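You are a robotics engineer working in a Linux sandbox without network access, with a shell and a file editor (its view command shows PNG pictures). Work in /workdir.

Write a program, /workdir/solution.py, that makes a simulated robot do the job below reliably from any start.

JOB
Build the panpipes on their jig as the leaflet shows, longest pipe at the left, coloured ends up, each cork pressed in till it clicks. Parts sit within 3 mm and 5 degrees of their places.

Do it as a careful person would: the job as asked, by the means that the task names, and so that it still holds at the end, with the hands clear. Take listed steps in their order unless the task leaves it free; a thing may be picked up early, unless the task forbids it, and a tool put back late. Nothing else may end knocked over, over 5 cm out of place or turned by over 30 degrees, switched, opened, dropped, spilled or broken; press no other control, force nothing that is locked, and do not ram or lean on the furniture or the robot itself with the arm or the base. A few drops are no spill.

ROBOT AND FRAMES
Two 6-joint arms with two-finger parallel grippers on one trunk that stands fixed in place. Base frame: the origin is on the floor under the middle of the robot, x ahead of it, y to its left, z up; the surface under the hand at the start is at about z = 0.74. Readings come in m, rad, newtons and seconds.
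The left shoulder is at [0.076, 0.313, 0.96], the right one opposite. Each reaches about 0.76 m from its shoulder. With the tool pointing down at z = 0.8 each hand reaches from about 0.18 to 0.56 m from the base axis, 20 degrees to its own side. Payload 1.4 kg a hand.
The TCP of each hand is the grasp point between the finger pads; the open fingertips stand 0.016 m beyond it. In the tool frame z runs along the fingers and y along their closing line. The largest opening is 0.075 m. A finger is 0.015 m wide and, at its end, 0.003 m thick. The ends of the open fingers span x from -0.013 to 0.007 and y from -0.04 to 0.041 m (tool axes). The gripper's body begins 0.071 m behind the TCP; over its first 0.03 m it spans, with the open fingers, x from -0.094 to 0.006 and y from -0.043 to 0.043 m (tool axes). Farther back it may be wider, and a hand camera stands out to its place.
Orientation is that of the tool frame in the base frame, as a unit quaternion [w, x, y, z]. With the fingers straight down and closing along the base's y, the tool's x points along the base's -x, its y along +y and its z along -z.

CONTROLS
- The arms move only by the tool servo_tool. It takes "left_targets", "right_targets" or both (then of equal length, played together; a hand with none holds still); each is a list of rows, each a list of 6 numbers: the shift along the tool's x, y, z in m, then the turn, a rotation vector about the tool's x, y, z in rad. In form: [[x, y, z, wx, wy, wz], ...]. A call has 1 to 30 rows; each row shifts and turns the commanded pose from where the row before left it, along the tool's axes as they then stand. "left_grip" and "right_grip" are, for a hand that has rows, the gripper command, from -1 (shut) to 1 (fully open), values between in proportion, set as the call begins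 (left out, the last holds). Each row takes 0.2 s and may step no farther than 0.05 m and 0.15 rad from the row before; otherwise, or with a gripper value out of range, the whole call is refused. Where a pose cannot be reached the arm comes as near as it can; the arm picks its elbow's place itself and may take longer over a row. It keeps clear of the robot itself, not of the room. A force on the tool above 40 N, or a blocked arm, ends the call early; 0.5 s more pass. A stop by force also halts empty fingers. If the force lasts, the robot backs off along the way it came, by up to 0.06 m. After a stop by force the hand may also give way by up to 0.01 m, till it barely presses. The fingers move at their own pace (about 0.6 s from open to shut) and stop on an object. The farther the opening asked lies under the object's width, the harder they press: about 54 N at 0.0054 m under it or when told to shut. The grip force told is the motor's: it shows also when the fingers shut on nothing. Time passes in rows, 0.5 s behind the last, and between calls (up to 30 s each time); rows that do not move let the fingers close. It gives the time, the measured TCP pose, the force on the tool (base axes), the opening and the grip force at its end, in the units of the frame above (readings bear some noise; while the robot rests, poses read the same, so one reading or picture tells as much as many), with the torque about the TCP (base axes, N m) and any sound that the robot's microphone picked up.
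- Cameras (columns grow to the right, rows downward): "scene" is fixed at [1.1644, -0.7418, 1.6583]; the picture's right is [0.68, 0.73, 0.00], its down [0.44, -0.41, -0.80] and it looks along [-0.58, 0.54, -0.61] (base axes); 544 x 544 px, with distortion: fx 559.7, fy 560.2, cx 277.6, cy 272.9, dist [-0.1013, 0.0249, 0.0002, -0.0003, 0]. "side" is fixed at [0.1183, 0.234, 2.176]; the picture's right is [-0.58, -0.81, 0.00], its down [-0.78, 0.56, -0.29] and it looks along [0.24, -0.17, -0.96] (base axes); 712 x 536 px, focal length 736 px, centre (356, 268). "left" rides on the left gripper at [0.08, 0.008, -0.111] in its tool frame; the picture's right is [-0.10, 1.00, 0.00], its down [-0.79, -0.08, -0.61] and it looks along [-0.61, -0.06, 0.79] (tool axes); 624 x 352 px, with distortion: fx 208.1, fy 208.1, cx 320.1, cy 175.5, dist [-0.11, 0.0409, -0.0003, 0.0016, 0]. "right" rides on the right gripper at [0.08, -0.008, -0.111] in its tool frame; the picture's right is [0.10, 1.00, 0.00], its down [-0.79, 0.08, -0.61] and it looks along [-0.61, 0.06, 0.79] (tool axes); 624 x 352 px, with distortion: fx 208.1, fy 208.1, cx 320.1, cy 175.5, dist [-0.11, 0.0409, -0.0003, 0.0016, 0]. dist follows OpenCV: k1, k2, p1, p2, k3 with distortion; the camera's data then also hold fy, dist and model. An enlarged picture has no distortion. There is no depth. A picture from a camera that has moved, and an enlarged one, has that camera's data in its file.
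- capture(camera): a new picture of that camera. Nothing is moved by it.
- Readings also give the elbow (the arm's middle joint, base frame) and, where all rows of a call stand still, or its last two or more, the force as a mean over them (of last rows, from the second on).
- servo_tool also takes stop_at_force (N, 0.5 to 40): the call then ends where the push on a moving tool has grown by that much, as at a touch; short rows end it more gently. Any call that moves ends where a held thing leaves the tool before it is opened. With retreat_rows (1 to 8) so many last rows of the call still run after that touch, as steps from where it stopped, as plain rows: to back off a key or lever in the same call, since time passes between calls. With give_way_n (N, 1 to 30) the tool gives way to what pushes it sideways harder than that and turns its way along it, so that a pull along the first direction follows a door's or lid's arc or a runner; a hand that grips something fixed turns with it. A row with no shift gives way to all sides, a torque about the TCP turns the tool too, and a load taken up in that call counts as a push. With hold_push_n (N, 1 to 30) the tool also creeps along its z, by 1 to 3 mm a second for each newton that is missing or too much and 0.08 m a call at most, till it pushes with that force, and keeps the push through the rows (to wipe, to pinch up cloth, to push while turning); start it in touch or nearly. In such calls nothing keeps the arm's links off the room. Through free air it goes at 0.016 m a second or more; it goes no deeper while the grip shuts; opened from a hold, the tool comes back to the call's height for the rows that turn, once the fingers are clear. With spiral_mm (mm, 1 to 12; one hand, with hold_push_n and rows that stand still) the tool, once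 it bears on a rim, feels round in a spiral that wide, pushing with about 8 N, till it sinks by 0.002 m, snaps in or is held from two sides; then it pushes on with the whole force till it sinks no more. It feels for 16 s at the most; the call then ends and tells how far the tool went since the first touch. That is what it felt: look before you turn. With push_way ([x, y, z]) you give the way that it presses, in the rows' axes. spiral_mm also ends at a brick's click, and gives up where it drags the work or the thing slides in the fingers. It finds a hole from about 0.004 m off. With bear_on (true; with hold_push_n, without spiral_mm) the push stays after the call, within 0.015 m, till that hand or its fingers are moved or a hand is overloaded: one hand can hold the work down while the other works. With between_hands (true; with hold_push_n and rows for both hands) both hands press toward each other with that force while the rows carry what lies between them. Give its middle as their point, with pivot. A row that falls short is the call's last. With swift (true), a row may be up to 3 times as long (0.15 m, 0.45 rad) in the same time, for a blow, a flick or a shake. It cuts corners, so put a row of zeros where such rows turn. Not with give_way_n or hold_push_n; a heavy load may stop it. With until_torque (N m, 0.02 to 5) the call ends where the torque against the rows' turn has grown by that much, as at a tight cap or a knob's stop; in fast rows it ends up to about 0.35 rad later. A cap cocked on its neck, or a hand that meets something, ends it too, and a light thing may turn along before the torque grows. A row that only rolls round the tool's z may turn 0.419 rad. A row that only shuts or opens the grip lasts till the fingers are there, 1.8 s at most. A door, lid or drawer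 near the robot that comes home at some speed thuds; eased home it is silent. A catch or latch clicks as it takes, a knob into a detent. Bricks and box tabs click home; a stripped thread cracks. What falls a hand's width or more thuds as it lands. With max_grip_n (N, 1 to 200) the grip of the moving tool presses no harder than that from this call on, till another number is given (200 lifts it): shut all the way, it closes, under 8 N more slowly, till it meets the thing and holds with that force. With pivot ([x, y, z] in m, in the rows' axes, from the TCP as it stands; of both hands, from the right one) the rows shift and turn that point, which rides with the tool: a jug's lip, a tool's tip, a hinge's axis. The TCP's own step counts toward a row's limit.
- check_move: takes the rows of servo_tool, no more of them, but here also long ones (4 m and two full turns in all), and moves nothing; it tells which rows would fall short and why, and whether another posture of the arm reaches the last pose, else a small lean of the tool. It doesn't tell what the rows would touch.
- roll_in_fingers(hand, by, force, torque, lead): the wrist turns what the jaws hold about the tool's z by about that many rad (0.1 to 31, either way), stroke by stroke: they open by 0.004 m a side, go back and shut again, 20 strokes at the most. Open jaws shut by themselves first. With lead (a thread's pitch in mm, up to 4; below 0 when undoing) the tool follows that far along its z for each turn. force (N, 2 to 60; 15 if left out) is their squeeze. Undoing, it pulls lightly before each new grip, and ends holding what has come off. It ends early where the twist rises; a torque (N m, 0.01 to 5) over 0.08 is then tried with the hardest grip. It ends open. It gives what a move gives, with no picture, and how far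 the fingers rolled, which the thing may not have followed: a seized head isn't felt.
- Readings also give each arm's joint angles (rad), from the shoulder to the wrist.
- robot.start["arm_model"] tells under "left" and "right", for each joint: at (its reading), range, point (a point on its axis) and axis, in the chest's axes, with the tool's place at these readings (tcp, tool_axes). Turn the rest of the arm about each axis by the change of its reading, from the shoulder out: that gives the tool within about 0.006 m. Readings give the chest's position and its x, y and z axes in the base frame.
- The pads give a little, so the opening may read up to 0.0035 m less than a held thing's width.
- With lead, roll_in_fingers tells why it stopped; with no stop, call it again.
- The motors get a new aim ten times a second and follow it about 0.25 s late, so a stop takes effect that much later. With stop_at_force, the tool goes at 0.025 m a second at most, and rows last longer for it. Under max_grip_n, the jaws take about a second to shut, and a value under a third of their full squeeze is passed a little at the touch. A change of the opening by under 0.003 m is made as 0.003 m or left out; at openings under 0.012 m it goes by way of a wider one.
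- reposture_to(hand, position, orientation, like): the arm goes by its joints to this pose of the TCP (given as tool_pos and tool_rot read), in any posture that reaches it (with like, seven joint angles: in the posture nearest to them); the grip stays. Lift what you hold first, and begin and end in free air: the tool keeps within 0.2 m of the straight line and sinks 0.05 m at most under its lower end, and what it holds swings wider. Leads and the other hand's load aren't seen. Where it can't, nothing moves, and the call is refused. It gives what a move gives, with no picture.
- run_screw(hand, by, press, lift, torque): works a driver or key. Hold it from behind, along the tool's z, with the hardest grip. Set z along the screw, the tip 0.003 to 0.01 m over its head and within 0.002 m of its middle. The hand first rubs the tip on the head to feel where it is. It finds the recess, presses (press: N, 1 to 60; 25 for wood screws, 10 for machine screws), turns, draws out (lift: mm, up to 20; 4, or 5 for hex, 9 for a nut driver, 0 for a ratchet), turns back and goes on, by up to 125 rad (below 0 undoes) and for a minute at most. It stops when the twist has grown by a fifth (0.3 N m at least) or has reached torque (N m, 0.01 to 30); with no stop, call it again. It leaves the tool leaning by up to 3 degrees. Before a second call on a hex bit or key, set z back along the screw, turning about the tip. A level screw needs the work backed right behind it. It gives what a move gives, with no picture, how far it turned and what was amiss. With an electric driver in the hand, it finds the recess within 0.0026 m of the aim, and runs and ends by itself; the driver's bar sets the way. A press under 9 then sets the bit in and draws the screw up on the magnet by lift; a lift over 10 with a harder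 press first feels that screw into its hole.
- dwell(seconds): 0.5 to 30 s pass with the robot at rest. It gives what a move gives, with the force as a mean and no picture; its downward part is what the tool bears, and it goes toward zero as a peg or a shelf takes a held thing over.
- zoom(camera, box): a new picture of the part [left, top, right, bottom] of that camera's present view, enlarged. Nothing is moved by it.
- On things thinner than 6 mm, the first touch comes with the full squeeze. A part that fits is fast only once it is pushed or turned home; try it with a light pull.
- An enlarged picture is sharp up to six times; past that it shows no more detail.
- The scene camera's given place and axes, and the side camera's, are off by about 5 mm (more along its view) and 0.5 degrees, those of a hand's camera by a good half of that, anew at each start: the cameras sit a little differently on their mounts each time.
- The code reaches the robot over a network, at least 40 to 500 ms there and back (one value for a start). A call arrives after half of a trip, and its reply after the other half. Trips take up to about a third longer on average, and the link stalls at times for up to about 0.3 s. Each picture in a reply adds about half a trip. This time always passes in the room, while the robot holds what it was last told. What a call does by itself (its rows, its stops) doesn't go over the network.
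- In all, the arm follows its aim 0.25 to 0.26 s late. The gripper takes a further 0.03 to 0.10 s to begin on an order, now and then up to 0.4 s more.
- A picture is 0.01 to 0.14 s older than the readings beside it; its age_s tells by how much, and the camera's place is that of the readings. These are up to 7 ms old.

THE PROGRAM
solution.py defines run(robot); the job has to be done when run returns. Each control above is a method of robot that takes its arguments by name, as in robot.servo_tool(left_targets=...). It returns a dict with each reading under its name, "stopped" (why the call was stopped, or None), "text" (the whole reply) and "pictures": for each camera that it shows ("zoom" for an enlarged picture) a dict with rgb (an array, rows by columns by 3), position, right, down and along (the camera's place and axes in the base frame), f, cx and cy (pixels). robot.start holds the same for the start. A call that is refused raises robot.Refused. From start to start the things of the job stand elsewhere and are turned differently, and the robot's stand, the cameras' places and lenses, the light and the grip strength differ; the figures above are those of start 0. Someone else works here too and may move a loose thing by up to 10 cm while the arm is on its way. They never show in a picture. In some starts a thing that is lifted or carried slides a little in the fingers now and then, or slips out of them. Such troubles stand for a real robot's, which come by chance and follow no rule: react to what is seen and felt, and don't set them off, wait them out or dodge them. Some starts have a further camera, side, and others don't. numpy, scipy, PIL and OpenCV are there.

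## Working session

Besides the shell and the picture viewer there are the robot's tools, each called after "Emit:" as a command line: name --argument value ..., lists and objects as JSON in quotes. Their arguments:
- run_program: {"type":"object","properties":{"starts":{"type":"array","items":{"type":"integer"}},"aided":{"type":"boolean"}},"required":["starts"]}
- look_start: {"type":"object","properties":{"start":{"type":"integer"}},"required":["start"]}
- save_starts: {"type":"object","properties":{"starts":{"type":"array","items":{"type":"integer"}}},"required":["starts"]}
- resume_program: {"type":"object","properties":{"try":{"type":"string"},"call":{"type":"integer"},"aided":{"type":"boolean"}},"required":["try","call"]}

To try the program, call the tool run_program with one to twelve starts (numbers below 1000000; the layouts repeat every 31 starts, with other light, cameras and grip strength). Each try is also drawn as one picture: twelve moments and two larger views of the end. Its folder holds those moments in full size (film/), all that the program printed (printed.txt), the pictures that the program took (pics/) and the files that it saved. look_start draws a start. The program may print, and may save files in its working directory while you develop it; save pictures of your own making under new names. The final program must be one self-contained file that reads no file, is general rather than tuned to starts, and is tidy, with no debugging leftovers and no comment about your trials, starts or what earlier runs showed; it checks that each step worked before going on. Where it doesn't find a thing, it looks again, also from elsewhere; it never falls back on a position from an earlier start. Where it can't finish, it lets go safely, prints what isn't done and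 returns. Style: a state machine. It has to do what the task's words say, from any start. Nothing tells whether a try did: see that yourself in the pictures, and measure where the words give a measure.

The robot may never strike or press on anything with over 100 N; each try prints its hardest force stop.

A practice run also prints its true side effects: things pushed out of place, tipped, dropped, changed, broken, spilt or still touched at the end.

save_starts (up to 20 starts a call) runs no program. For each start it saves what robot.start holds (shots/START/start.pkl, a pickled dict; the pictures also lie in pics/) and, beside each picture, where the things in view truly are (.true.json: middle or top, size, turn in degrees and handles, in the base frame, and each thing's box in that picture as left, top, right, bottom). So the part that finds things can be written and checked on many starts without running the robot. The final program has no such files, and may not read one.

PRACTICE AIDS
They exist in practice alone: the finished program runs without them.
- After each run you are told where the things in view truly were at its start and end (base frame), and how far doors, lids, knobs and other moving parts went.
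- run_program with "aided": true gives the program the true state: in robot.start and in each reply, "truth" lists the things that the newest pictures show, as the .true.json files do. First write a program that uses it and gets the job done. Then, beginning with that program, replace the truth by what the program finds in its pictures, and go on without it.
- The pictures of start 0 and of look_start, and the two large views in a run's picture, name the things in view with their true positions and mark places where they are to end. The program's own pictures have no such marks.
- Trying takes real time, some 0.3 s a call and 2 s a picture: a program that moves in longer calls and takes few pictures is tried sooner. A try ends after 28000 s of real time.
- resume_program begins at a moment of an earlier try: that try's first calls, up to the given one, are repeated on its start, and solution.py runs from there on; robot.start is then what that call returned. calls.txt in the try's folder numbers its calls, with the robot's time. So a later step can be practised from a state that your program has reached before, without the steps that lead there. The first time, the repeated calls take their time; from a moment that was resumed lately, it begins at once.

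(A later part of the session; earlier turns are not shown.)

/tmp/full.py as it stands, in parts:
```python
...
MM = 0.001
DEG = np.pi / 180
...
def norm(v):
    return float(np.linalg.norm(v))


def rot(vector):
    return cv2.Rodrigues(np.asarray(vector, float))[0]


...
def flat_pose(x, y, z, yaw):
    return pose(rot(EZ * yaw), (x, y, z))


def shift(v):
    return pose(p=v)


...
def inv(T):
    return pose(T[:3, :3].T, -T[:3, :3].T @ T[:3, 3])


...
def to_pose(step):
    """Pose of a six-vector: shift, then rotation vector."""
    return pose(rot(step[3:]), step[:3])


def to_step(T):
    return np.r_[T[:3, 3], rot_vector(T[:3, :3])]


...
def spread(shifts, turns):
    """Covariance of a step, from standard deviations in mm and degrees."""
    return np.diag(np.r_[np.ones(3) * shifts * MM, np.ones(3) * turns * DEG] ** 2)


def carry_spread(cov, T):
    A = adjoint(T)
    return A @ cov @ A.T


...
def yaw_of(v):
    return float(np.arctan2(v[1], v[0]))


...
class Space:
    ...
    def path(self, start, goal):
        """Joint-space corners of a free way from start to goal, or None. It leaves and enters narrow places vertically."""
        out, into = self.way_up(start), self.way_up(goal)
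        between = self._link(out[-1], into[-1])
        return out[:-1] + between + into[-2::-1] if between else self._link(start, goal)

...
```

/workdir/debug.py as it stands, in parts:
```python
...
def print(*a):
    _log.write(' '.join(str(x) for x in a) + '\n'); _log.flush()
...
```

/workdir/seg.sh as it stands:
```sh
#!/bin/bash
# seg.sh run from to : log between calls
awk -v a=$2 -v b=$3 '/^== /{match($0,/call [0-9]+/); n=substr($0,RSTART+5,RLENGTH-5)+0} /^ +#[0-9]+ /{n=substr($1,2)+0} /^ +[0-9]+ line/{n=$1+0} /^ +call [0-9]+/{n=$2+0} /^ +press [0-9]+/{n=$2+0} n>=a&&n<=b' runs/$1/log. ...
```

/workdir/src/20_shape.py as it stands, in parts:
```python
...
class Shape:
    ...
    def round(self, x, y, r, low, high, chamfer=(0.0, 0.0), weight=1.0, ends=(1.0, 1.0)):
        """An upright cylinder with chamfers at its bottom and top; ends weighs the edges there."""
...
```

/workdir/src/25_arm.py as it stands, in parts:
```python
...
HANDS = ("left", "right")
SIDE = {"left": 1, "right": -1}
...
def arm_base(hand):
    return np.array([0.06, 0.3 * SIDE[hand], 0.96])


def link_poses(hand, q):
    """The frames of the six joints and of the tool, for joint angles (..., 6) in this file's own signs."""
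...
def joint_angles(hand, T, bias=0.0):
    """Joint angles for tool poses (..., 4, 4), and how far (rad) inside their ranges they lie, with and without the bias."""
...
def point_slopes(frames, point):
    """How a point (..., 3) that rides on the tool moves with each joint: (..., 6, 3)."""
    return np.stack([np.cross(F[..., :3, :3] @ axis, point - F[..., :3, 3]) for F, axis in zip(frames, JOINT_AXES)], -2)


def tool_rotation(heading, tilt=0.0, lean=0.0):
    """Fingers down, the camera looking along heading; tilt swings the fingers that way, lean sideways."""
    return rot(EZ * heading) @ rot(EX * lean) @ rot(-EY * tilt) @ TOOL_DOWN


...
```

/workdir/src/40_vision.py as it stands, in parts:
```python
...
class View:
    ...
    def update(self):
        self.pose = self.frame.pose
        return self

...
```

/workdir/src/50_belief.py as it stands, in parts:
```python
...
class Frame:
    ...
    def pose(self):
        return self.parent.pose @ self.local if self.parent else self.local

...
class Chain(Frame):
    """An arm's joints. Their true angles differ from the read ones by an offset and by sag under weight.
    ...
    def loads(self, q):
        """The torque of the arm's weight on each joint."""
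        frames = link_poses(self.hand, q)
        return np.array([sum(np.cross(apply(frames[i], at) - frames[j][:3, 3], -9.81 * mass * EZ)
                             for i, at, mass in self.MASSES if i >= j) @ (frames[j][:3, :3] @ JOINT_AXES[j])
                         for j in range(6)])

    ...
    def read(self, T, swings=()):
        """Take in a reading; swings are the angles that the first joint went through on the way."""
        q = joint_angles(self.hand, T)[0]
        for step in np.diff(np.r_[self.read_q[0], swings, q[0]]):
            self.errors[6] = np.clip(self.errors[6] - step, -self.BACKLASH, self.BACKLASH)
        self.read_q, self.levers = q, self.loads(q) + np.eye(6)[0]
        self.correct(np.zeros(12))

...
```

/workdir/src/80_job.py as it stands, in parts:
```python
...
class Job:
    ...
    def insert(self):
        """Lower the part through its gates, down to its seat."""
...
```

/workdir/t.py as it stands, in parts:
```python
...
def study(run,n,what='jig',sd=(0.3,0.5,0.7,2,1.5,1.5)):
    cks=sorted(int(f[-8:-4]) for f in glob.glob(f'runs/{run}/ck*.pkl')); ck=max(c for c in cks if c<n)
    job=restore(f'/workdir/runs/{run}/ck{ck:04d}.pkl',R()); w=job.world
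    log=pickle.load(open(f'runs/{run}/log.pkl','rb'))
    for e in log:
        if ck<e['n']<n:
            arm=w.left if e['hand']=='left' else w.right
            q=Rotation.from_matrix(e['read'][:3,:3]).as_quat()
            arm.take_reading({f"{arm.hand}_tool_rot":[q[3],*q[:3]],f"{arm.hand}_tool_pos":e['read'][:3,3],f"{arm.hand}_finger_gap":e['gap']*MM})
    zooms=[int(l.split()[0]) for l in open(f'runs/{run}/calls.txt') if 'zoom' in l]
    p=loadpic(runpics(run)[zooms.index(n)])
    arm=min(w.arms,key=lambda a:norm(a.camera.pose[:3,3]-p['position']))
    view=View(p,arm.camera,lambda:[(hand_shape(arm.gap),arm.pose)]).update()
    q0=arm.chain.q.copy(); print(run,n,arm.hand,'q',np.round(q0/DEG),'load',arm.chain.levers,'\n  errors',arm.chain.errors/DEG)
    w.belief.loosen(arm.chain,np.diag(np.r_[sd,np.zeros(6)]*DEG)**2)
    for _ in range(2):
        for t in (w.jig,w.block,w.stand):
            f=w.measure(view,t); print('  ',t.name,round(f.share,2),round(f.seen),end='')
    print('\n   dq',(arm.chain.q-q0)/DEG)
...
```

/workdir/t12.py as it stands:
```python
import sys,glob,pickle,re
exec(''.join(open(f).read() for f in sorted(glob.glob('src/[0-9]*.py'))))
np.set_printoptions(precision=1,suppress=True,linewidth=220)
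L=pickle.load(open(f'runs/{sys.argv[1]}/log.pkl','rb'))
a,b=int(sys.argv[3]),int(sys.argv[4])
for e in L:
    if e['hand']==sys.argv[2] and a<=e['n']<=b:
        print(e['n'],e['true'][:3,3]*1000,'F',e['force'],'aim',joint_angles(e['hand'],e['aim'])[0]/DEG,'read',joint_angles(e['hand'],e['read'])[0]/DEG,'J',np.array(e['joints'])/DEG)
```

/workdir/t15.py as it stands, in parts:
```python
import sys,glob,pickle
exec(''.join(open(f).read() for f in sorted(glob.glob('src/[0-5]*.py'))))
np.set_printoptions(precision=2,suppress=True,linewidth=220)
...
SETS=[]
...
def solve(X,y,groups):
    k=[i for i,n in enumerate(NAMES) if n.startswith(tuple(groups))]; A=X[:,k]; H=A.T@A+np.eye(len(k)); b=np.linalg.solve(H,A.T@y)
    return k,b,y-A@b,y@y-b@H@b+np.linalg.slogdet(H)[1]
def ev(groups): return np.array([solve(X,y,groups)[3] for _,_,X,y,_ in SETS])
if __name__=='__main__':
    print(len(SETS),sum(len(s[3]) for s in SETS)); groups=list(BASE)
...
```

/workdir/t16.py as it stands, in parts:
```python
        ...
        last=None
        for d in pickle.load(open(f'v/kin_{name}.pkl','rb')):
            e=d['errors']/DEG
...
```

```bash
cd /workdir && cat > /tmp/a.py <<'E'
import sys,glob,pickle,re,json,os
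exec(''.join(open(f).read() for f in sorted(glob.glob('src/[0-5]*.py'))))
np.set_printoptions(precision=1,suppress=True,linewidth=220)
for run,h in (('041_start113','right'),('041_start112','left'),('042_start138','right'),('042_start119','left')):
    L=[e for e in pickle.load(open(f'runs/{run}/log.pkl','rb')) if e['hand']==h]
    E=np.array([to_step(inv(link_poses(h,np.delete(np.array(e['joints']),2)*[1,1,1,1,-1,1]+[0,0,0,0,np.pi/2,0])[6])@e['read']) for e in L])
    print(run,h,E.mean(0)/np.repeat([MM,DEG],3),E.std(0)/np.repeat([MM,DEG],3))
E
python3 /tmp/a.py; python3 t12.py 041_start113 right 570 617 | cut -c1-150 | tail -22; ./seg.sh 041_start113 573 617 110 | grep -v " line " | head -70
```

```text
041_start113 right [ 0.  0. -0. -0.  0.  0.] [0.4 0.3 0.3 0.1 0.1 0.1]
041_start112 left [ 193.7   23.2 -114.4  -24.5   -0.   -46. ] [268.  230.  120.9  54.8   0.1  98.7]
042_start138 right [ 0. -0.  0. -0.  0.  0.] [0.3 0.3 0.3 0.1 0.1 0.1]
042_start119 left [133.6  13.9 -49.3  15.7  -0.  -42.5] [226.7 177.4  72.4  43.2   0.1 110.4]
584 [457.7  55.6 939.8] F [3.7 1.4 0.9] aim [ 32.1  54.2  42.   60.6  53.2 -66. ] read [ 32.3  53.3  43.   61.1  53.  -66.4] J [ 32.3  53.3   0.   43.
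585 [458.   56.  938.7] F [-7.6 -3.6 -2.2] aim [ 32.1  53.8  43.3  59.5  53.2 -65.9] read [ 32.3  52.7  44.6  59.5  53.1 -65.7] J [ 32.3  52.7   0.   
586 [458.2  57.2 938.1] F [4.3 1.7 3. ] aim [ 32.   53.6  44.6  58.4  53.3 -65.6] read [ 32.3  52.3  45.6  58.4  53.6 -65.5] J [ 32.3  52.5   0.   45.
587 [458.2  59.  937.6] F [2.7 1.  3.8] aim [ 32.2  53.3  45.4  57.9  53.2 -65.7] read [ 32.3  52.3  46.3  57.5  54.4 -65.4] J [ 32.3  52.2   0.   46.
590 [459.9  55.9 947.4] F [-5.7 -1.8 -1.2] aim [ 31.8  54.9  40.   62.   53.6 -66.3] read [ 31.8  53.9  40.8  62.5  53.9 -66.6] J [ 31.8  53.9   0.   
591 [458.7  55.1 944.5] F [4.4 2.  0.4] aim [ 32.2  54.   41.9  60.9  53.3 -65.9] read [ 32.2  52.7  43.5  60.9  53.5 -66.3] J [ 32.1  52.6   0.   43.
592 [457.8  55.8 944.6] F [ 1.8  0.5 -0.3] aim [ 32.2  53.6  42.7  60.4  53.6 -66. ] read [ 32.2  52.4  44.1  60.4  53.6 -66. ] J [ 32.3  52.3   0.   
595 [456.8  57.2 941.9] F [0.  0.  0.6] aim [ 31.8  54.7  41.3  60.8  53.6 -65.8] read [ 32.1  52.8  43.7  60.   53.5 -65.8] J [ 32.1  52.7   0.   44.
596 [457.3  56.7 941.9] F [-3.2 -0.3 -0.7] aim [ 31.8  54.8  41.1  61.   53.5 -66.1] read [ 32.   52.7  44.   59.8  53.5 -65.8] J [ 32.   52.7   0.   
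597 [457.5  57.1 938. ] F [-0.5 -0.5  0. ] aim [ 31.9  54.8  42.   60.3  53.5 -66.1] read [ 32.1  52.5  45.4  58.5  53.7 -65.6] J [ 32.1  52.5   0.   
598 [457.7  57.8 937.8] F [3.8 1.6 2.5] aim [ 32.1  54.5  43.2  59.3  53.4 -66.1] read [ 32.2  52.5  45.6  58.3  54.  -65.7] J [ 32.2  52.4   0.   45.
599 [458.8  58.5 937.5] F [-3.3 -2.6  2.1] aim [ 32.1  54.4  43.7  58.9  53.4 -66. ] read [ 32.1  53.4  44.1  59.3  54.2 -66. ] J [ 32.1  53.2   0.   
602 [460.   58.  946.6] F [-4.3 -1.7 -1.2] aim [ 31.8  56.5  37.2  63.9  53.3 -66.5] read [ 31.9  55.1  38.9  63.5  54.1 -66.4] J [ 31.9  54.8   0.   
603 [458.4  56.2 943. ] F [4.5 2.3 0.5] aim [ 32.2  55.4  39.3  62.7  53.  -66.4] read [ 32.4  54.1  41.   62.7  53.  -66.3] J [ 32.4  54.    0.   41.
604 [458.6  56.2 944.9] F [8.  3.3 0.2] aim [ 32.2  55.   39.9  62.3  52.9 -66.3] read [ 32.4  53.8  41.   62.6  52.9 -66.3] J [ 32.3  54.    0.   40.
607 [458.4  57.4 940.8] F [-2.6 -0.8  0.1] aim [ 31.9  55.9  38.6  62.5  52.8 -66.4] read [ 32.   54.   41.4  61.5  53.1 -66. ] J [ 32.   54.    0.   
608 [459.7  57.5 938.3] F [-9.  -2.6 -1.3] aim [ 31.9  55.6  39.9  61.5  52.9 -66.5] read [ 32.   54.   42.   60.8  53.  -66. ] J [ 32.   53.9   0.   
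609 [459.1  56.7 933.2] F [4.3 2.1 1.1] aim [ 32.   55.4  41.1  60.6  52.9 -66.4] read [ 32.1  53.5  44.1  59.4  53.  -66.1] J [ 32.1  53.3   0.   44.
612 [458.6  57.7 930.4] F [4.1 1.4 2.2] aim [ 31.9  55.   42.5  59.6  52.9 -66.6] read [ 32.   53.1  45.7  58.   53.  -65.9] J [ 32.   53.2   0.   45.
613 [459.2  57.2 930.9] F [-1.9 -0.3 -1. ] aim [ 31.9  55.   42.5  59.6  52.9 -66.6] read [ 32.   53.2  45.2  58.5  52.8 -66. ] J [ 32.   53.2   0.   
614 [459.2  57.2 930.9] F [-2.8 -0.8 -0.1] aim [ 31.9  55.   42.5  59.6  52.9 -66.6] read [ 32.   53.2  45.2  58.5  52.8 -66. ] J [ 32.   53.2   0.   
615 [462.4  56.1 966.4] F [2.3 0.2 1. ] aim [ 32.   58.   29.   69.9  52.7 -66.1] read [ 32.1  55.5  32.8  68.3  52.6 -66. ] J [ 32.1  55.4   0.   33.
 #575 pipe 2 0.28/58 BAD [5.1 0.5 0.0 -0.0 -0.3 -0.2]
 ARM JUMP [-0.7 9.3 2.6 -0.1 -0.8 -0.6]
 #575 pipe 2 0.86/60 [1.6 -2.1 0.1 -0.7 -0.5 0.3]
 #575 pipe 1 0.81/58 [-0.1 0.6 0.7 0.4 -0.1 1.0]
 #575 pipe 3 0.88/49 [-0.5 1.0 -0.1 0.5 0.1 -0.4]
 #575 cork 0.83/44 [-0.0 -0.3 0.3 -0.1 0.3 0.1]
 #576 pipe 2 0.87/94 [0.8 -0.3 1.6 -0.5 -0.3 0.3]
 #576 pipe 1 0.87/85 [1.3 -0.6 -0.4 0.0 -0.1 -0.2]
 #576 pipe 3 0.85/68 [0.2 -0.0 0.0 -0.1 -0.0 0.0]
 #576 cork 0.68/16 [0.2 -0.4 -0.1 -0.0 -0.0 -0.0]
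 #575 cork 0.68/62 [-0.2 -0.0 0.0 -0.1 -0.1 -0.0]
 #576 cork 0.76/47 [-0.1 0.1 0.3 -0.1 -0.9 0.1]
 gate 9: part vs seat [-13.3 -5.8 26. ] turn [-0.23 0.51 -0.96]
 holding h107/t55 watcher at [ 226.9 37.7 1007.5]
== insert (call 576, 1135s) mem 199/403
 #580 pipe 2 0.87/59 [5.5 0.6 1.1 0.3 0.2 -0.2]
 #580 pipe 3 0.87/48 [0.3 0.1 0.2 0.1 0.1 0.2]
 #580 pipe 1 0.86/37 [0.3 -0.2 -0.1 -0.1 -0.1 -0.1]
 #580 cork 0.90/25 [-0.0 -0.2 0.1 -0.1 0.2 0.0]
 #581 pipe 1 0.88/84 [0.2 -0.1 -0.1 0.1 0.0 -0.1]
 #581 pipe 2 0.87/78 [-0.2 0.0 0.0 -0.2 -0.0 -0.0]
 #581 pipe 3 0.86/62 [0.2 0.0 0.0 -0.1 -0.1 -0.0]
 #581 cork 0.65/22 [0.0 -0.1 -0.1 -0.1 -0.1 0.0]
 #580 cork 0.72/54 [-0.1 -0.1 -0.1 -0.3 0.1 -0.0]
 #581 cork 0.77/44 [0.5 0.1 0.0 -0.1 -0.4 0.0]
 gate 9: part vs seat [-5.5 -0.2 13.6] turn [-0.69 0.02 0.3 ]
 #588 pipe 3 0.74/45 [4.5 -1.2 -0.5 0.2 -0.0 -0.1]
 #588 pipe 2 0.92/47 [-0.0 -0.5 -0.1 -0.1 0.2 -0.1]
 #588 cork 0.70/16 [-0.1 0.0 -0.0 -0.0 -0.1 0.1]
 #588 pipe 1 0.88/24 [-0.5 0.3 0.2 0.1 0.1 0.2]
 #589 pipe 2 0.86/74 [-0.2 -0.0 0.0 -0.2 -0.0 -0.0]
 #589 pipe 1 0.90/74 [-0.3 -0.1 0.1 -0.4 -0.1 0.1]
 #589 pipe 3 0.88/62 [0.1 -0.0 0.0 -0.1 -0.0 -0.0]
 #589 cork 0.44/10 BAD [-0.0 0.0 -0.1 -0.0 -0.1 0.0]
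 #588 cork 0.75/45 [-0.0 -0.0 -0.0 -0.3 0.1 -0.0]
 #589 cork 0.73/31 [0.4 0.1 0.1 -0.0 -0.3 -0.0]
 gate 9: part vs seat [-3.6 5.5 8.9] turn [1.2 0.15 0.07]
 #593 pipe 2 0.92/57 [4.4 -0.5 1.2 0.2 -0.0 -0.3]
 #593 pipe 3 0.83/48 [0.1 0.2 0.3 0.0 0.1 0.1]
 #593 pipe 1 0.86/37 [-0.1 -0.0 -0.2 -0.1 -0.0 0.0]
 #593 cork 0.85/24 [0.1 -0.1 0.0 0.0 0.3 -0.0]
 #594 pipe 1 0.88/83 [0.2 -0.1 -0.0 0.2 0.0 -0.1]
 #594 pipe 2 0.86/79 [-0.1 -0.1 -0.0 -0.0 -0.0 -0.0]
 #594 pipe 3 0.87/62 [0.1 -0.0 0.0 -0.1 -0.0 -0.0]
 #594 cork 0.62/22 [-0.0 -0.1 -0.1 -0.1 -0.1 0.0]
 #593 cork 0.70/55 [-0.1 0.0 -0.0 -0.2 0.1 -0.0]
 #594 cork 0.78/45 [0.4 0.1 0.0 0.1 -0.4 0.0]
 gate 9: part vs seat [-3.9 0.6 14. ] turn [0.16 0.11 0.12]
 #600 pipe 3 0.73/45 [2.7 -1.4 -0.6 0.1 0.1 -0.1]
 #600 pipe 2 0.92/44 [0.3 -0.4 0.0 -0.1 0.2 -0.2]
 #600 cork 0.83/17 [-0.6 0.3 -0.2 0.2 -0.2 0.2]
 #600 pipe 1 0.90/23 [-0.5 0.1 -0.1 -0.0 0.1 0.2]
 #601 pipe 1 0.91/75 [0.1 -0.1 -0.0 0.1 0.0 -0.0]
 #601 pipe 2 0.85/72 [-0.1 0.1 0.1 -0.4 -0.0 -0.0]
 #601 pipe 3 0.87/62 [0.1 -0.0 0.1 -0.0 -0.0 -0.0]
 #601 cork 0.68/20 [0.0 -0.1 -0.0 -0.2 -0.1 0.0]
 #600 cork 0.78/45 [-0.0 0.0 0.0 -0.1 0.1 -0.0]
 #601 cork 0.80/35 [0.1 -0.0 -0.0 0.0 0.3 -0.0]
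 gate 9: part vs seat [-1.9 3.7 8.8] turn [0.99 0.09 0.16]
 #605 pipe 2 0.89/57 [5.0 -0.0 1.8 0.1 -0.0 -0.3]
 #605 pipe 3 0.82/49 [0.2 -0.4 0.2 -0.0 0.0 0.0]
 #605 pipe 1 0.85/33 [0.1 0.1 -0.0 -0.0 -0.1 0.1]
 #605 cork 0.90/24 [-0.1 -0.2 0.1 0.0 0.2 0.0]
 #606 pipe 1 0.89/83 [0.1 -0.1 0.0 0.1 0.0 -0.0]
 #606 pipe 2 0.85/79 [-0.1 0.0 0.1 -0.1 -0.0 -0.0]
 #606 pipe 3 0.86/62 [-0.0 -0.0 0.0 -0.0 0.0 -0.0]
 #606 cork 0.65/22 [0.0 -0.1 -0.1 -0.2 -0.1 0.0]
 #605 cork 0.70/54 [-0.1 -0.0 0.0 -0.1 0.2 -0.0]
 #606 cork 0.78/45 [-0.1 0.1 -0.0 0.1 -0.3 -0.0]
 gate 9: part vs seat [-3.9 0.5 13.5] turn [-0.45 0.18 0.24]
```

```bash
cd /workdir && cat > t18.py <<'E'
from t15 import *
import re
PIN={}
for name,h,X,y,meta in SETS:
    M0=[d for d in pickle.load(open(f'v/kin_{name}.pkl','rb')) if d['hand']==h][-1]['mount']
    PIN[name,h]=to_step(inv(pose(M0[:3,:3],[0.08,0.008*SIDE[h],-0.111]))@M0)
def prior(spec):
    s=np.zeros(len(NAMES)); m=np.zeros(len(NAMES))
    for pat,v in spec.items():
        for i,n in enumerate(NAMES):
            if re.fullmatch(pat,n):
                u=MM if n[:3]=='len' or n in('eye0','eye1','eye2') else DEG
                mean,sd=v if isinstance(v,tuple) else (0,v)
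                s[i]=1 if sd is None else sd*u/SD[i]; m[i]=mean*u/SD[i]
    return m,s
EYE=[NAMES.index(f'eye{k}') for k in range(6)]
def score(spec,full=False):
    m0,s=prior(spec); k=np.flatnonzero(s); out=[]; ev=0; tags=[]
    for name,h,X,y,meta in SETS:
        m=m0.copy(); m[EYE]=PIN[name,h]/SD[EYE]; y=y-X@m; A=X[:,k]*s[k]
        P=np.eye(len(k)); b=np.zeros(len(k))
        for i,mt in enumerate(meta):
            a,e=A[6*i:6*i+6],y[6*i:6*i+6]-A[6*i:6*i+6]@b; S=a@P@a.T+np.eye(6)
            G=np.linalg.inv(mt[3]@mt[2]); W=G@spread(6,0.7)@G.T
            d=(mt[3]@mt[2]@W@np.linalg.solve(W+np.eye(6),e))[:3]
            chi=e@np.linalg.solve(S,e); ev+=min(chi,40)+np.linalg.slogdet(S)[1]
            if i>=3: out.append(norm(d)/MM); tags.append((name,h,mt[0]))
            K=P@a.T@np.linalg.inv(S); b=b+K@e; P=P-K@a@P
    out=np.array(out)
    if full: return out,tags
    return ev,f'ev {ev:.0f} rms {np.sqrt((out**2).mean()):.2f} med {np.median(out):.2f} p95 {np.quantile(out,.95):.2f} p99 {np.quantile(out,.99):.2f} max {out.max():.1f}'
NOW={'off[012]':1,'off[34]':2.5,'off5':2,'grav1':.2,'grav2':.3,'grav[34]':.7,'jig.':None,'eye[012]':0.7,'eye[345]':0.3}
if __name__=='__main__':
    print('now',score(NOW)[1])
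    extras={'tool':{'len5_.':2},'toolrot':{'skew5_[12]':0.5},'sag':{'grav1':(0.06,0.06),'grav2':(0.0,0.1),'grav[34]':(0.3,0.25)},'roll':{'skew1_2':0.4},'upper':{'len1_2':1.5},'fore':{'len2_0':1.5},'base':{'len0_.':1.2},'baserot':{'skew0_[01]':0.15},
      'ecc1':{'ecc1.':0.6},'ecc2':{'ecc2.':0.6},'ecc3':{'ecc3.':0.6},'ecc0':{'ecc0.':0.6},'ecc45':{'ecc[45].':0.6},'two12':{'two[12].':0.2},'gain':{'gain.':0.3},'wlen':{'len[34]_.':1},'skews':{'skew[234]_.':0.2},'off':{'off[012]':1.5,'off3':3.5},'gsgn':{'gsgn[34]':0.15},'flex':{'flex[345]':0.2}}
    spec=dict(NOW)
    for _ in range(9):
        r=sorted((score({**spec,**v}),n) for n,v in extras.items())
        print(r[0][1],r[0][0][1],'| next',[(n,int(s[0]-r[0][0][0])) for s,n in r[1:4]]); spec.update(extras.pop(r[0][1]))
E
time python3 t18.py
```

```text
now ev 14777 rms 2.31 med 1.56 p95 4.09 p99 7.23 max 13.0
sag ev 14319 rms 2.24 med 1.52 p95 3.88 p99 6.76 max 13.0 | next [('base', 408), ('gsgn', 414), ('roll', 430)]
base ev 14278 rms 2.24 med 1.55 p95 3.86 p99 6.76 max 12.6 | next [('gsgn', 5), ('roll', 17), ('baserot', 31)]
gsgn ev 14241 rms 2.25 med 1.54 p95 3.89 p99 6.70 max 12.4 | next [('roll', 9), ('baserot', 20), ('flex', 38)]
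roll ev 14216 rms 2.25 med 1.54 p95 3.90 p99 6.48 max 11.0 | next [('baserot', 17), ('flex', 19), ('upper', 22)]
upper ev 14213 rms 2.24 med 1.54 p95 3.87 p99 6.67 max 11.0 | next [('baserot', 5), ('fore', 6), ('flex', 7)]
fore ev 14208 rms 2.25 med 1.54 p95 3.84 p99 6.62 max 11.0 | next [('flex', 0), ('baserot', 3), ('ecc1', 4)]
baserot ev 14204 rms 2.25 med 1.54 p95 3.84 p99 6.72 max 11.0 | next [('flex', 1), ('ecc1', 12), ('wlen', 39)]
flex ev 14205 rms 2.25 med 1.55 p95 3.86 p99 6.69 max 11.0 | next [('ecc1', 0), ('wlen', 12), ('ecc2', 34)]
ecc1 ev 14207 rms 2.26 med 1.57 p95 3.87 p99 6.67 max 10.9 | next [('wlen', 1), ('ecc2', 34), ('two12', 41)]
real	0m16.553s
user	0m16.678s
sys	0m0.064s
```

```bash
cd /workdir && cat > t19.py <<'E'
import sys,glob,pickle
exec(''.join(open(f).read() for f in sorted(glob.glob('src/[0-5]*.py'))))
np.set_printoptions(precision=1,suppress=True,linewidth=220,formatter={'float':lambda v:f'{v:5.1f}'})
name,h,x,y=sys.argv[1],sys.argv[2],float(sys.argv[3]),float(sys.argv[4])
J=flat_pose(x,y,0.74,0); last=None
for d in pickle.load(open(f'v/kin_{name}.pkl','rb')):
    if d['hand']!=h or last is not None and np.abs(d['q']-last).max()<0.15: continue
    last=d['q']; C=np.linalg.inv(d['info']+np.linalg.inv(spread(50,20)))
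    tool=J@inv(d['rel']@to_pose(C@d['vec']))@inv(d['mount']); read=link_poses(h,d['q'])[6]
    sd=np.sqrt(np.trace(carry_spread(C,inv(tool)@J)[:3,:3]))/MM
    print(f"{d['n']:4d}",(d['q']/DEG).round().astype(int).tolist(),'dp',(tool[:3,3]-read[:3,3])/MM,f'sd {sd:.1f}','dq',(joint_angles(h,tool)[0]-d['q'])/DEG, f"yaw {yaw_of(d['jig'][:3,0])/DEG:.1f}")
E
python3 t19.py 041_start113 right 0.46 0.03;  python3 t19.py 041_start112 left 0.46 0.08
```

```text
   4 [36, -12, 93, 76, -10, 22] dp [  8.3 -13.7 -10.3] sd 4.4 dq [ -3.6   3.8  -1.5   2.3   1.6  -6.8] yaw -2.2
  14 [-31, -15, 105, 70, 3, -10] dp [  3.9  12.1 -10.1] sd 4.4 dq [  2.9   3.7  -1.0   2.5   0.3  -0.3] yaw -2.5
  32 [41, 53, 59, 51, 10, -44] dp [  4.7 -17.4  -7.3] sd 0.7 dq [ -1.9   7.8 -13.8  13.6   1.2  -5.4] yaw -2.6
  91 [19, 19, 134, -29, 51, -36] dp [ 10.2  -7.2 -15.3] sd 0.9 dq [ -1.4   3.4  -4.5   7.1   0.9  -4.9] yaw -3.0
 127 [69, 37, 113, -24, -51, -11] dp [ 20.2 -15.2 -14.9] sd 0.6 dq [ -3.0   2.6  -2.0   2.7   2.2  -7.6] yaw -2.8
 167 [63, 32, 124, -30, -50, 93] dp [ 18.6 -16.6 -24.1] sd 0.5 dq [ -3.7   2.4  -2.0   2.6   2.9  -7.7] yaw -2.7
 203 [70, 36, 103, 0, -60, 75] dp [ 20.7 -19.7 -19.6] sd 0.5 dq [ -3.4   2.3  -1.0   0.4   1.8  -9.2] yaw -2.7
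 242 [30, 20, 132, -49, 27, -5] dp [ 13.8  -8.9 -22.6] sd 2.5 dq [ -1.7   2.8  -4.2   7.9   1.2  -4.8] yaw -2.7
 278 [24, 23, 131, -47, 43, -12] dp [ 13.1  -7.0 -19.4] sd 0.8 dq [ -1.5   3.2  -4.6   7.4   1.5  -4.6] yaw -2.6
 320 [24, 20, 122, -17, 38, -23] dp [ 10.3  -8.0 -17.1] sd 0.7 dq [ -1.4   4.0  -5.5   7.9   1.0  -4.9] yaw -2.6
 414 [41, 15, 137, -8, 18, -24] dp [ 10.0 -16.7 -12.3] sd 1.2 dq [ -3.0   3.5  -4.3   7.2   1.3  -6.2] yaw -2.5
 428 [47, 26, 120, -3, 14, -18] dp [ 10.3 -18.4 -14.0] sd 1.9 dq [ -2.5   3.1  -4.2   7.6   0.9  -6.0] yaw -2.6
 516 [35, 36, 62, 54, 28, -46] dp [  6.6 -11.2 -13.5] sd 0.6 dq [ -1.3   6.4  -9.5   9.7   0.1  -4.9] yaw -2.6
 537 [38, 8, 119, -19, 37, -38] dp [ 17.3  -6.8 -23.1] sd 1.4 dq [ -2.2   4.4  -4.8   7.5   2.2  -5.9] yaw -2.6
 575 [32, 48, 48, 60, 52, -65] dp [ -0.3  -9.7 -13.0] sd 0.7 dq [ -1.0   4.1  -5.4   7.3   0.8  -3.8] yaw -2.6
 616 [32, 55, 33, 68, 53, -66] dp [ -6.1  -9.0 -15.0] sd 0.7 dq [ -0.5   4.0  -5.4   7.5   0.4  -3.5] yaw -2.5
 650 [39, 51, 34, 68, 22, -43] dp [ -4.6 -12.7 -15.6] sd 0.7 dq [ -0.5  11.5 -20.4  15.9   0.1  -4.6] yaw -2.5
 657 [3, 42, 84, 39, 52, -62] dp [  4.7  -1.1  -4.8] sd 1.5 dq [ -0.1   4.9  -8.1   8.6   0.2  -3.8] yaw -2.5
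 674 [21, 52, 68, 53, 57, 96] dp [  5.4  -7.5  -5.6] sd 0.8 dq [ -1.0   5.2  -9.0  10.5  -0.2  -4.8] yaw -2.4
 696 [-2, 35, 113, -12, 49, 8] dp [  8.1   0.6 -11.5] sd 0.8 dq [  0.3   4.2  -7.1   8.6   0.5  -4.0] yaw -2.4
 739 [18, 50, 72, 54, 54, 91] dp [  3.2  -5.1  -4.8] sd 0.7 dq [ -0.7   4.9  -8.2   9.4  -0.2  -4.5] yaw -2.4
 792 [25, 28, 99, 16, 47, -47] dp [  9.5  -7.8 -12.0] sd 0.6 dq [ -1.2   4.9  -7.4   9.5   0.4  -5.4] yaw -2.4
 834 [28, 23, 103, 43, 9, 23] dp [  4.2 -13.6  -3.0] sd 2.6 dq [ -1.8   4.5  -5.9   7.0   0.4  -5.1] yaw -2.4
 847 [35, 12, 137, -4, 7, -8] dp [  8.8 -16.2 -12.3] sd 1.1 dq [ -3.3   4.2  -4.7   6.4   2.4  -6.9] yaw -2.4
 851 [13, 55, 74, 57, 58, 81] dp [  4.6  -3.8  -0.8] sd 1.0 dq [ -0.6   4.9  -8.3   9.4   0.6  -5.0] yaw -2.4
 879 [12, 43, 85, 36, 30, -6] dp [  2.4  -5.6  -6.5] sd 0.8 dq [ -0.7   4.9  -7.6   8.0   0.9  -4.5] yaw -2.4
 899 [56, 59, 55, 55, -11, 71] dp [  8.8 -22.6 -10.0] sd 3.7 dq [ -2.1   6.2 -10.3  10.0   0.2  -5.5] yaw -2.4
 912 [64, 42, 92, 13, -31, 49] dp [ 17.0 -24.0 -16.4] sd 0.8 dq [ -3.0   3.2  -4.1   6.2   1.2  -6.5] yaw -2.4
 916 [12, 42, 91, 40, 48, 96] dp [  6.1  -5.9  -3.3] sd 0.9 dq [ -1.0   4.4  -7.3   8.5   0.5  -4.4] yaw -2.4
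  41 [-17, 34, 100, 24, -42, 69] dp [  0.6   7.3 -13.5] sd 0.4 dq [  0.6   6.0  -9.2  11.4   0.9  -0.3] yaw 2.0
 182 [-20, 31, 75, 67, -2, -99] dp [  1.7  11.7  -8.6] sd 0.6 dq [  0.9   6.4  -9.0   9.4   1.7  -0.2] yaw 2.4
 200 [-22, 29, 71, 67, -12, 58] dp [ -0.4  12.6  -4.5] sd 1.2 dq [  1.0   6.9 -10.3  10.5   1.3   0.0] yaw 2.4
 232 [9, 25, 74, 62, -3, 8] dp [ -1.0  -4.7  -8.0] sd 3.9 dq [ -0.9   5.7  -7.1   7.1   0.9  -1.1] yaw 2.4
 235 [-20, 27, 70, 68, -11, 50] dp [ -1.1  10.1  -6.6] sd 0.9 dq [  0.7   6.9  -9.6   9.7   1.3  -0.3] yaw 2.4
 272 [1, 25, 89, 58, -1, 1] dp [  0.2   0.9  -3.4] sd 1.6 dq [ -0.1   6.1  -7.7   7.6   0.7  -0.6] yaw 2.4
 276 [-37, 41, 63, 69, -2, 84] dp [  2.0  17.9  -5.6] sd 0.4 dq [  1.4   6.3  -9.7  10.1   1.5  -0.1] yaw 2.5
 311 [-39, 48, 55, 70, -1, 72] dp [ -0.1  19.3  -3.9] sd 0.4 dq [  1.3   6.9 -11.5  11.6   1.6  -0.4] yaw 2.5
 382 [-42, 60, 37, 77, -2, 69] dp [ -8.2  21.0  -4.7] sd 0.5 dq [  0.6   7.5 -13.2  12.7   1.9  -1.3] yaw 2.4
 439 [-20, 8, 84, 65, -24, 89] dp [  0.7   4.0 -15.9] sd 1.4 dq [ -0.4   6.6  -7.0   7.7   2.3  -1.3] yaw 2.3
 538 [3, 17, 106, 41, -50, -100] dp [ 10.2  -0.5 -14.9] sd 1.2 dq [ -0.3   6.2  -6.5   7.3   0.6  -1.0] yaw 2.3
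 575 [-7, -30, 142, 8, -25, -4] dp [  8.9   1.4 -21.9] sd 2.2 dq [ -0.5   6.7  -3.0   2.8   2.7  -2.3] yaw 2.3
 678 [-63, -8, 136, 0, 54, -45] dp [ 18.2  13.8 -13.7] sd 1.9 dq [  4.1   3.6  -2.4   2.4  -1.6   2.6] yaw 2.3
 711 [-61, -4, 144, -23, 39, 14] dp [ 18.4  13.0 -19.5] sd 1.1 dq [  4.4   3.9  -2.7   4.1  -2.9   1.4] yaw 2.3
 742 [-59, 3, 130, 0, 44, -58] dp [ 17.1  14.6 -16.3] sd 1.8 dq [  3.3   4.2  -3.8   4.8  -0.3   0.7] yaw 2.3
 797 [-66, -7, 129, 16, 40, -82] dp [ 19.7  17.0 -14.6] sd 2.5 dq [  4.6   3.3  -2.7   4.1  -1.7   2.2] yaw 2.3
```

```bash
cd /workdir && cat > t20.py <<'E'
import sys,glob,pickle
exec(''.join(open(f).read() for f in sorted(glob.glob('src/[0-5]*.py'))))
from scipy.optimize import least_squares
np.set_printoptions(precision=1,suppress=True,linewidth=220,formatter={'float':lambda v:f'{v:5.1f}'})
SETS=[]
for f in sorted(glob.glob('v/kin_*.pkl')):
    data=pickle.load(open(f,'rb')); p=data[0]['jig'][:3,3]
    J=flat_pose(0.46+0.05*round((p[0]-0.46)/0.05),0.03+0.05*round((p[1]-0.03)/0.05),0.74,0)
    for h in HANDS:
        rows=[];last=None
        for d in data:
            if d['hand']!=h or last is not None and np.abs(d['q']-last).max()<0.15: continue
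            last=d['q']; C=np.linalg.inv(d['info']+np.linalg.inv(spread(50,20))); cam=J@inv(d['rel']@to_pose(C@d['vec']))
            tool=cam@inv(d['mount']); W=np.linalg.inv(np.linalg.cholesky(carry_spread(C,inv(tool)@J)+spread(0.5,0.15)))
            rows.append((d['q'],d['back'],Chain(h,link_poses(h,d['q'])[6]).loads(d['q']),tool,W,d['n']))
        if len(rows)>=8: SETS.append((f[6:-4],h,[np.array(c) for c in zip(*rows)],J))
SD=np.r_[np.array([1,1,1,3,2.5,2.5])*DEG,np.array([.1,.15,.4,.4])*DEG,[20*MM]*3,[0.7*MM]*3,[0.3*DEG]*3,[0.15*DEG]*3]
def model(h,x,q,back,loads,variant):
    B=pose(rot(x[19:22]),x[10:13]+arm_base(h))@shift(-arm_base(h))
    if variant==2: q=joint_angles(h,shift(x[10:13])@link_poses(h,q)[6])[0]; B=shift(-x[10:13])@B
    t=q+x[:6]+loads*np.r_[0,x[6:10],0]; t[:,0]+=back
    return B@link_poses(h,t)[6]@to_pose(x[13:19])
def fit(S,variant):
    name,h,(q,back,loads,tool,W,n),J=S
    def res(z):
        E=np.linalg.inv(model(h,z*SD,q,back,loads,variant))@tool
        e=np.c_[E[:,:3,3],Rotation.from_matrix(E[:,:3,:3]).as_rotvec()]
        return np.r_[(W@e[...,None]).ravel(),z]
    r=least_squares(res,np.zeros(len(SD))); return r.x*SD,r.fun[:-len(SD)].reshape(-1,6)
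if __name__=='__main__':
    out=[]
    for S in SETS:
        a,b=fit(S,1),fit(S,2); out.append((S[0],S[1],a,b))
    pickle.dump(out,open('v/fits20.pkl','wb'))
    rms=lambda r:np.sqrt((r**2).mean())
    print('mean rms',np.mean([rms(o[2][1]) for o in out]).round(3),np.mean([rms(o[3][1]) for o in out]).round(3))
    for name,h,a,b in sorted(out,key=lambda o:-abs(o[2][0][3]))[:22]:
        print(name[4:],h[0],f'{rms(a[1]):.2f} {rms(b[1]):.2f}',a[0][:6]/DEG,a[0][10:13]/MM,'|',b[0][:6]/DEG,b[0][10:13]/MM)
E
time python3 t20.py
```

```text
mean rms 1.121 1.109
start112 l 2.32 1.97 [ -1.0   1.4  -1.2   7.3   1.3  -2.1] [ 23.5   5.8  -3.1] | [ -0.7   1.1  -0.8   6.8   1.7  -1.8] [ 24.2   1.7  -1.0]
start113 r 2.48 2.08 [ -0.1  -0.7  -0.9   6.6   0.4  -3.3] [ 19.3  -2.5  -6.8] | [ -0.1   0.1  -0.7   6.1   0.3  -3.5] [ 20.8  -1.2  -3.0]
start94 l 0.61 0.63 [ -0.8   0.4   0.2  -4.5   2.3   0.1] [-14.7   1.4   6.8] | [ -0.8   0.4   0.2  -4.4   2.4   0.1] [-14.5   1.4   6.8]
start109 r 1.25 1.24 [  0.4  -2.0   1.1  -4.3  -0.9  -0.8] [-14.5   2.4   0.3] | [  0.4  -1.8   1.0  -4.4  -1.0  -0.8] [-14.4   2.4   1.0]
start107 r 1.56 1.52 [  0.3  -0.4   0.2   4.3  -0.6   2.7] [ 15.0  -2.4  -4.3] | [  0.3  -0.2   0.2   4.2  -0.7   2.7] [ 15.3  -2.4  -4.3]
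start138 r 1.30 1.30 [  0.2  -0.5   0.2   4.2  -0.5   2.6] [ 16.2  -1.4  -4.4] | [  0.2  -0.4   0.0   4.3  -0.7   2.5] [ 16.2  -1.4  -4.4]
start96 l 1.11 1.13 [  0.2  -1.2   0.7  -4.0  -0.6  -3.7] [-12.9   1.5   2.4] | [  0.2  -1.1   0.8  -4.0  -0.5  -3.6] [-12.9   1.4   2.7]
start118 l 1.01 1.01 [ -0.7  -0.0   0.2  -3.7   1.8   1.7] [-12.7  -1.1   4.6] | [ -0.7  -0.0   0.2  -3.7   1.9   1.7] [-12.8  -1.2   4.9]
start102 l 1.21 1.22 [  0.5  -0.4   0.2  -3.7  -2.0   1.2] [-13.9   1.7   3.0] | [  0.5  -0.4   0.2  -3.7  -1.9   1.2] [-13.9   1.5   3.2]
start123 l 0.83 0.82 [  0.2  -0.3   0.2  -3.5  -0.7   3.4] [-14.5  -1.2   3.3] | [  0.2  -0.4   0.2  -3.5  -0.6   3.5] [-14.4  -1.2   3.4]
start104 l 1.22 1.22 [ -0.0   0.6  -0.5   3.5  -0.1  -0.8] [ 15.3   1.7   1.3] | [  0.0   0.6  -0.4   3.4  -0.0  -0.8] [ 15.4   1.4   1.6]
start111 r 1.38 1.38 [ -0.9  -1.5   1.0  -3.2   3.3   0.7] [-11.0  -2.8  -0.8] | [ -0.9  -1.4   1.0  -3.3   3.2   0.7] [-11.0  -2.9  -0.3]
start99 r 1.24 1.25 [  0.0  -0.5   1.0  -3.1   0.6   2.6] [ -9.5  -2.1   3.4] | [  0.0  -0.5   1.0  -3.1   0.5   2.6] [ -9.3  -2.0   3.5]
start101 l 1.07 1.06 [ -0.1  -0.1   0.3  -3.1   0.6   2.1] [-11.2  -2.6   5.6] | [ -0.1  -0.1   0.3  -3.1   0.7   2.1] [-11.3  -2.6   5.7]
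start117 l 1.10 1.11 [  0.0   0.2  -0.1   3.0  -0.2   1.4] [ 13.3   0.6   0.5] | [  0.0   0.3  -0.3   3.1  -0.1   1.5] [ 13.0   0.6   0.4]
start106 r 1.14 1.13 [ -0.4   0.6   0.1   2.8   1.6   4.6] [ 13.1  -5.6   2.4] | [ -0.3   0.7   0.0   2.9   1.5   4.6] [ 13.3  -6.2   2.6]
start100 r 1.00 0.99 [  0.3  -0.7   0.3   2.8  -0.8  -0.5] [ 12.2   0.5  -2.2] | [  0.3  -0.6   0.2   2.8  -0.8  -0.5] [ 12.2   0.4  -2.1]
start118 r 0.84 0.86 [  0.3   0.3  -0.4   2.7  -0.9   0.3] [  9.8  -0.8  -0.8] | [  0.3   0.3  -0.4   2.7  -1.0   0.3] [  9.8  -0.7  -0.8]
start119 l 1.17 1.16 [  0.2  -0.4  -0.1  -2.6  -1.0  -3.1] [ -9.6   3.6   3.8] | [  0.2  -0.5  -0.0  -2.6  -1.0  -3.1] [ -9.5   3.6   3.8]
start116 r 1.12 1.12 [ -0.3   0.2  -0.5  -2.5   0.6   3.5] [ -8.8  -2.9   4.0] | [ -0.3   0.2  -0.4  -2.5   0.6   3.5] [ -8.7  -2.8   3.7]
start117 r 1.23 1.22 [ -0.4   0.3  -0.3   2.3   1.4  -1.7] [  8.2  -2.0  -0.1] | [ -0.4   0.4  -0.3   2.3   1.3  -1.7] [  8.4  -1.8   0.2]
start98 l 1.12 1.12 [  0.3  -0.3   0.8  -2.3  -0.9  -2.0] [ -8.2   2.3   3.2] | [  0.3  -0.4   0.9  -2.3  -0.9  -2.0] [ -8.1   2.1   3.2]
real	0m13.624s
user	0m13.747s
sys	0m0.048s
```

```bash
cd /workdir && cat > /tmp/b.py <<'E'
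import sys; sys.path.insert(0,'/workdir')
from t20 import *
np.set_printoptions(formatter={'float':lambda v:f'{v:5.2f}'})
out=pickle.load(open('v/fits20.pkl','rb'))
X=np.array([o[2][0] for o in out]); side=np.array([SIDE[o[1]] for o in out])
U=np.r_[[DEG]*10,[MM]*6,[DEG]*6]
for s in (1,-1):
    A=X[side==s]/U; print('mean',A.mean(0)); print('sd  ',A.std(0))
    F=np.c_[A[:,:6],np.ones(len(A))]; B=np.linalg.lstsq(F,A[:,10:13],rcond=None)[0]; print(B.T,(A[:,10:13]-F@B).std(0))
for h in HANDS:
  def res(p):
    T=pose(tool_rotation(p[3],p[4]),p[:3]); q=joint_angles(h,T)[0]; S=point_slopes(link_poses(h,q),T[:3,3]); A=X[side==SIDE[h]]
    return ((A[:,10:13]+A[:,:6]@S)/MM-p[5:8]).ravel()
  r=least_squares(res,[0.4,0.3*SIDE[h],0.9,0,0,0,0,0]); print(h,r.x,r.fun.reshape(-1,3).std(0),joint_angles(h,pose(tool_rotation(*r.x[3:5]),r.x[:3]))[0]/DEG)
np.set_printoptions(formatter={'float':lambda v:f'{v:5.1f}'})
for S,o in zip(SETS,out):
    if (S[0][4:],S[1]) in (('start113','right'),('start112','left')):
        for q,W,n,r in zip(S[2][0],S[2][4],S[2][5],o[2][1]):
            if r@r>30: e=np.linalg.solve(W,r); print(S[0],n,q/DEG,int(r@r),link_poses(S[1],q)[6][:3,:3]@e[:3]/MM,e[3:]/DEG)
E
python3 /tmp/b.py
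```

```text
mean [ 0.18 -0.03  0.22 -0.46 -0.47 -0.06  0.03 -0.00  0.13  0.30 -1.06  0.71  2.24 -0.61 -0.19 -0.22  0.03 -0.01  0.03  0.25 -0.21  0.00]
sd   [ 0.45  0.59  0.54  2.59  1.27  2.53  0.03  0.04  0.18  0.32  9.68  2.34  2.05  0.33  0.25  0.54  0.10  0.13  0.04  0.11  0.15  0.01]
[[ 1.14 -0.32  1.34  3.85  0.38 -0.19  0.36]
 [-6.47  0.69  0.45  0.04 -2.60 -0.57  0.53]
 [ 1.57  2.28 -0.02 -0.84  0.62 -0.18  1.93]] [ 1.14  0.61  0.91]
mean [ 0.08 -0.15  0.19  0.62 -0.20  0.48  0.05 -0.02  0.24  0.33  3.14 -0.54  0.47 -0.57  0.11  0.00  0.04  0.03 -0.01 -0.26 -0.43  0.00]
sd   [ 0.35  0.63  0.46  2.31  1.26  2.09  0.03  0.04  0.08  0.22  8.01  2.30  2.26  0.25  0.19  0.60  0.07  0.09  0.04  0.14  0.18  0.01]
[[-2.94  0.91  2.64  3.67 -1.04  0.09  0.47]
 [-6.32 -0.03  1.56 -0.11 -2.84 -0.61 -0.54]
 [-4.04  2.75  0.90 -0.78 -1.27  0.03  1.25]] [ 1.02  0.66  0.66]
left [ 0.41  0.31  1.07 -0.12 -0.13  0.42  0.46  1.31] [ 1.38  0.85  1.79] [ 0.80 49.26 13.76 124.23  1.01  7.87]
right [ 0.34 -0.33  0.86 -0.12  0.03 -0.35 -0.03  0.94] [ 1.51  1.18  1.17] [-5.32 16.44 113.93 48.09 -0.05  1.74]
041_start112 382 [-42.4  59.7  36.6  77.2  -2.3  68.6] 241 [ -7.7   1.0  -0.8] [  0.2   0.2  -0.7]
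041_start112 439 [-20.2   8.1  83.7  64.9 -23.9  88.6] 70 [  1.8  -6.1  -1.1] [  0.2   0.8   0.1]
041_start113 4 [ 36.4 -12.4  93.1  76.4  -9.9  22.3] 90 [ 10.3   4.9  -3.1] [ -0.7   0.6   0.0]
041_start113 32 [ 41.2  53.3  58.8  51.4  10.2 -43.9] 47 [  1.2  -0.5   3.2] [ -1.6  -0.1   0.4]
041_start113 428 [ 47.4  25.5 119.8  -3.2  14.5 -18.0] 31 [  0.8  -2.6   1.9] [  0.3   0.2   0.1]
041_start113 516 [ 34.8  36.1  62.2  53.5  28.3 -45.5] 80 [  4.7   1.5  -0.7] [  0.2   0.2   0.2]
041_start113 537 [ 38.0   8.4 119.0 -18.9  36.5 -38.1] 56 [  3.5  -0.4  -2.3] [ -0.3   0.1  -0.3]
041_start113 575 [ 32.5  48.3  48.5  60.3  52.4 -64.8] 54 [ -3.6   1.2  -2.2] [  0.6  -0.8   0.3]
041_start113 616 [ 32.1  55.5  32.8  68.3  52.6 -66.0] 239 [ -8.2   1.6  -3.5] [  0.4  -0.4   0.5]
041_start113 650 [ 39.1  51.4  34.1  68.3  21.8 -43.0] 98 [ -4.8   1.6  -1.6] [ -0.3   0.4   0.1]
041_start113 792 [ 25.2  28.2  98.7  16.4  47.4 -47.2] 35 [  3.0   0.9   0.2] [  0.1   0.2  -0.1]
041_start113 899 [ 55.7  59.4  54.8  54.9 -11.3  71.4] 40 [  1.6   3.4   2.9] [  0.0   0.7   0.2]
```

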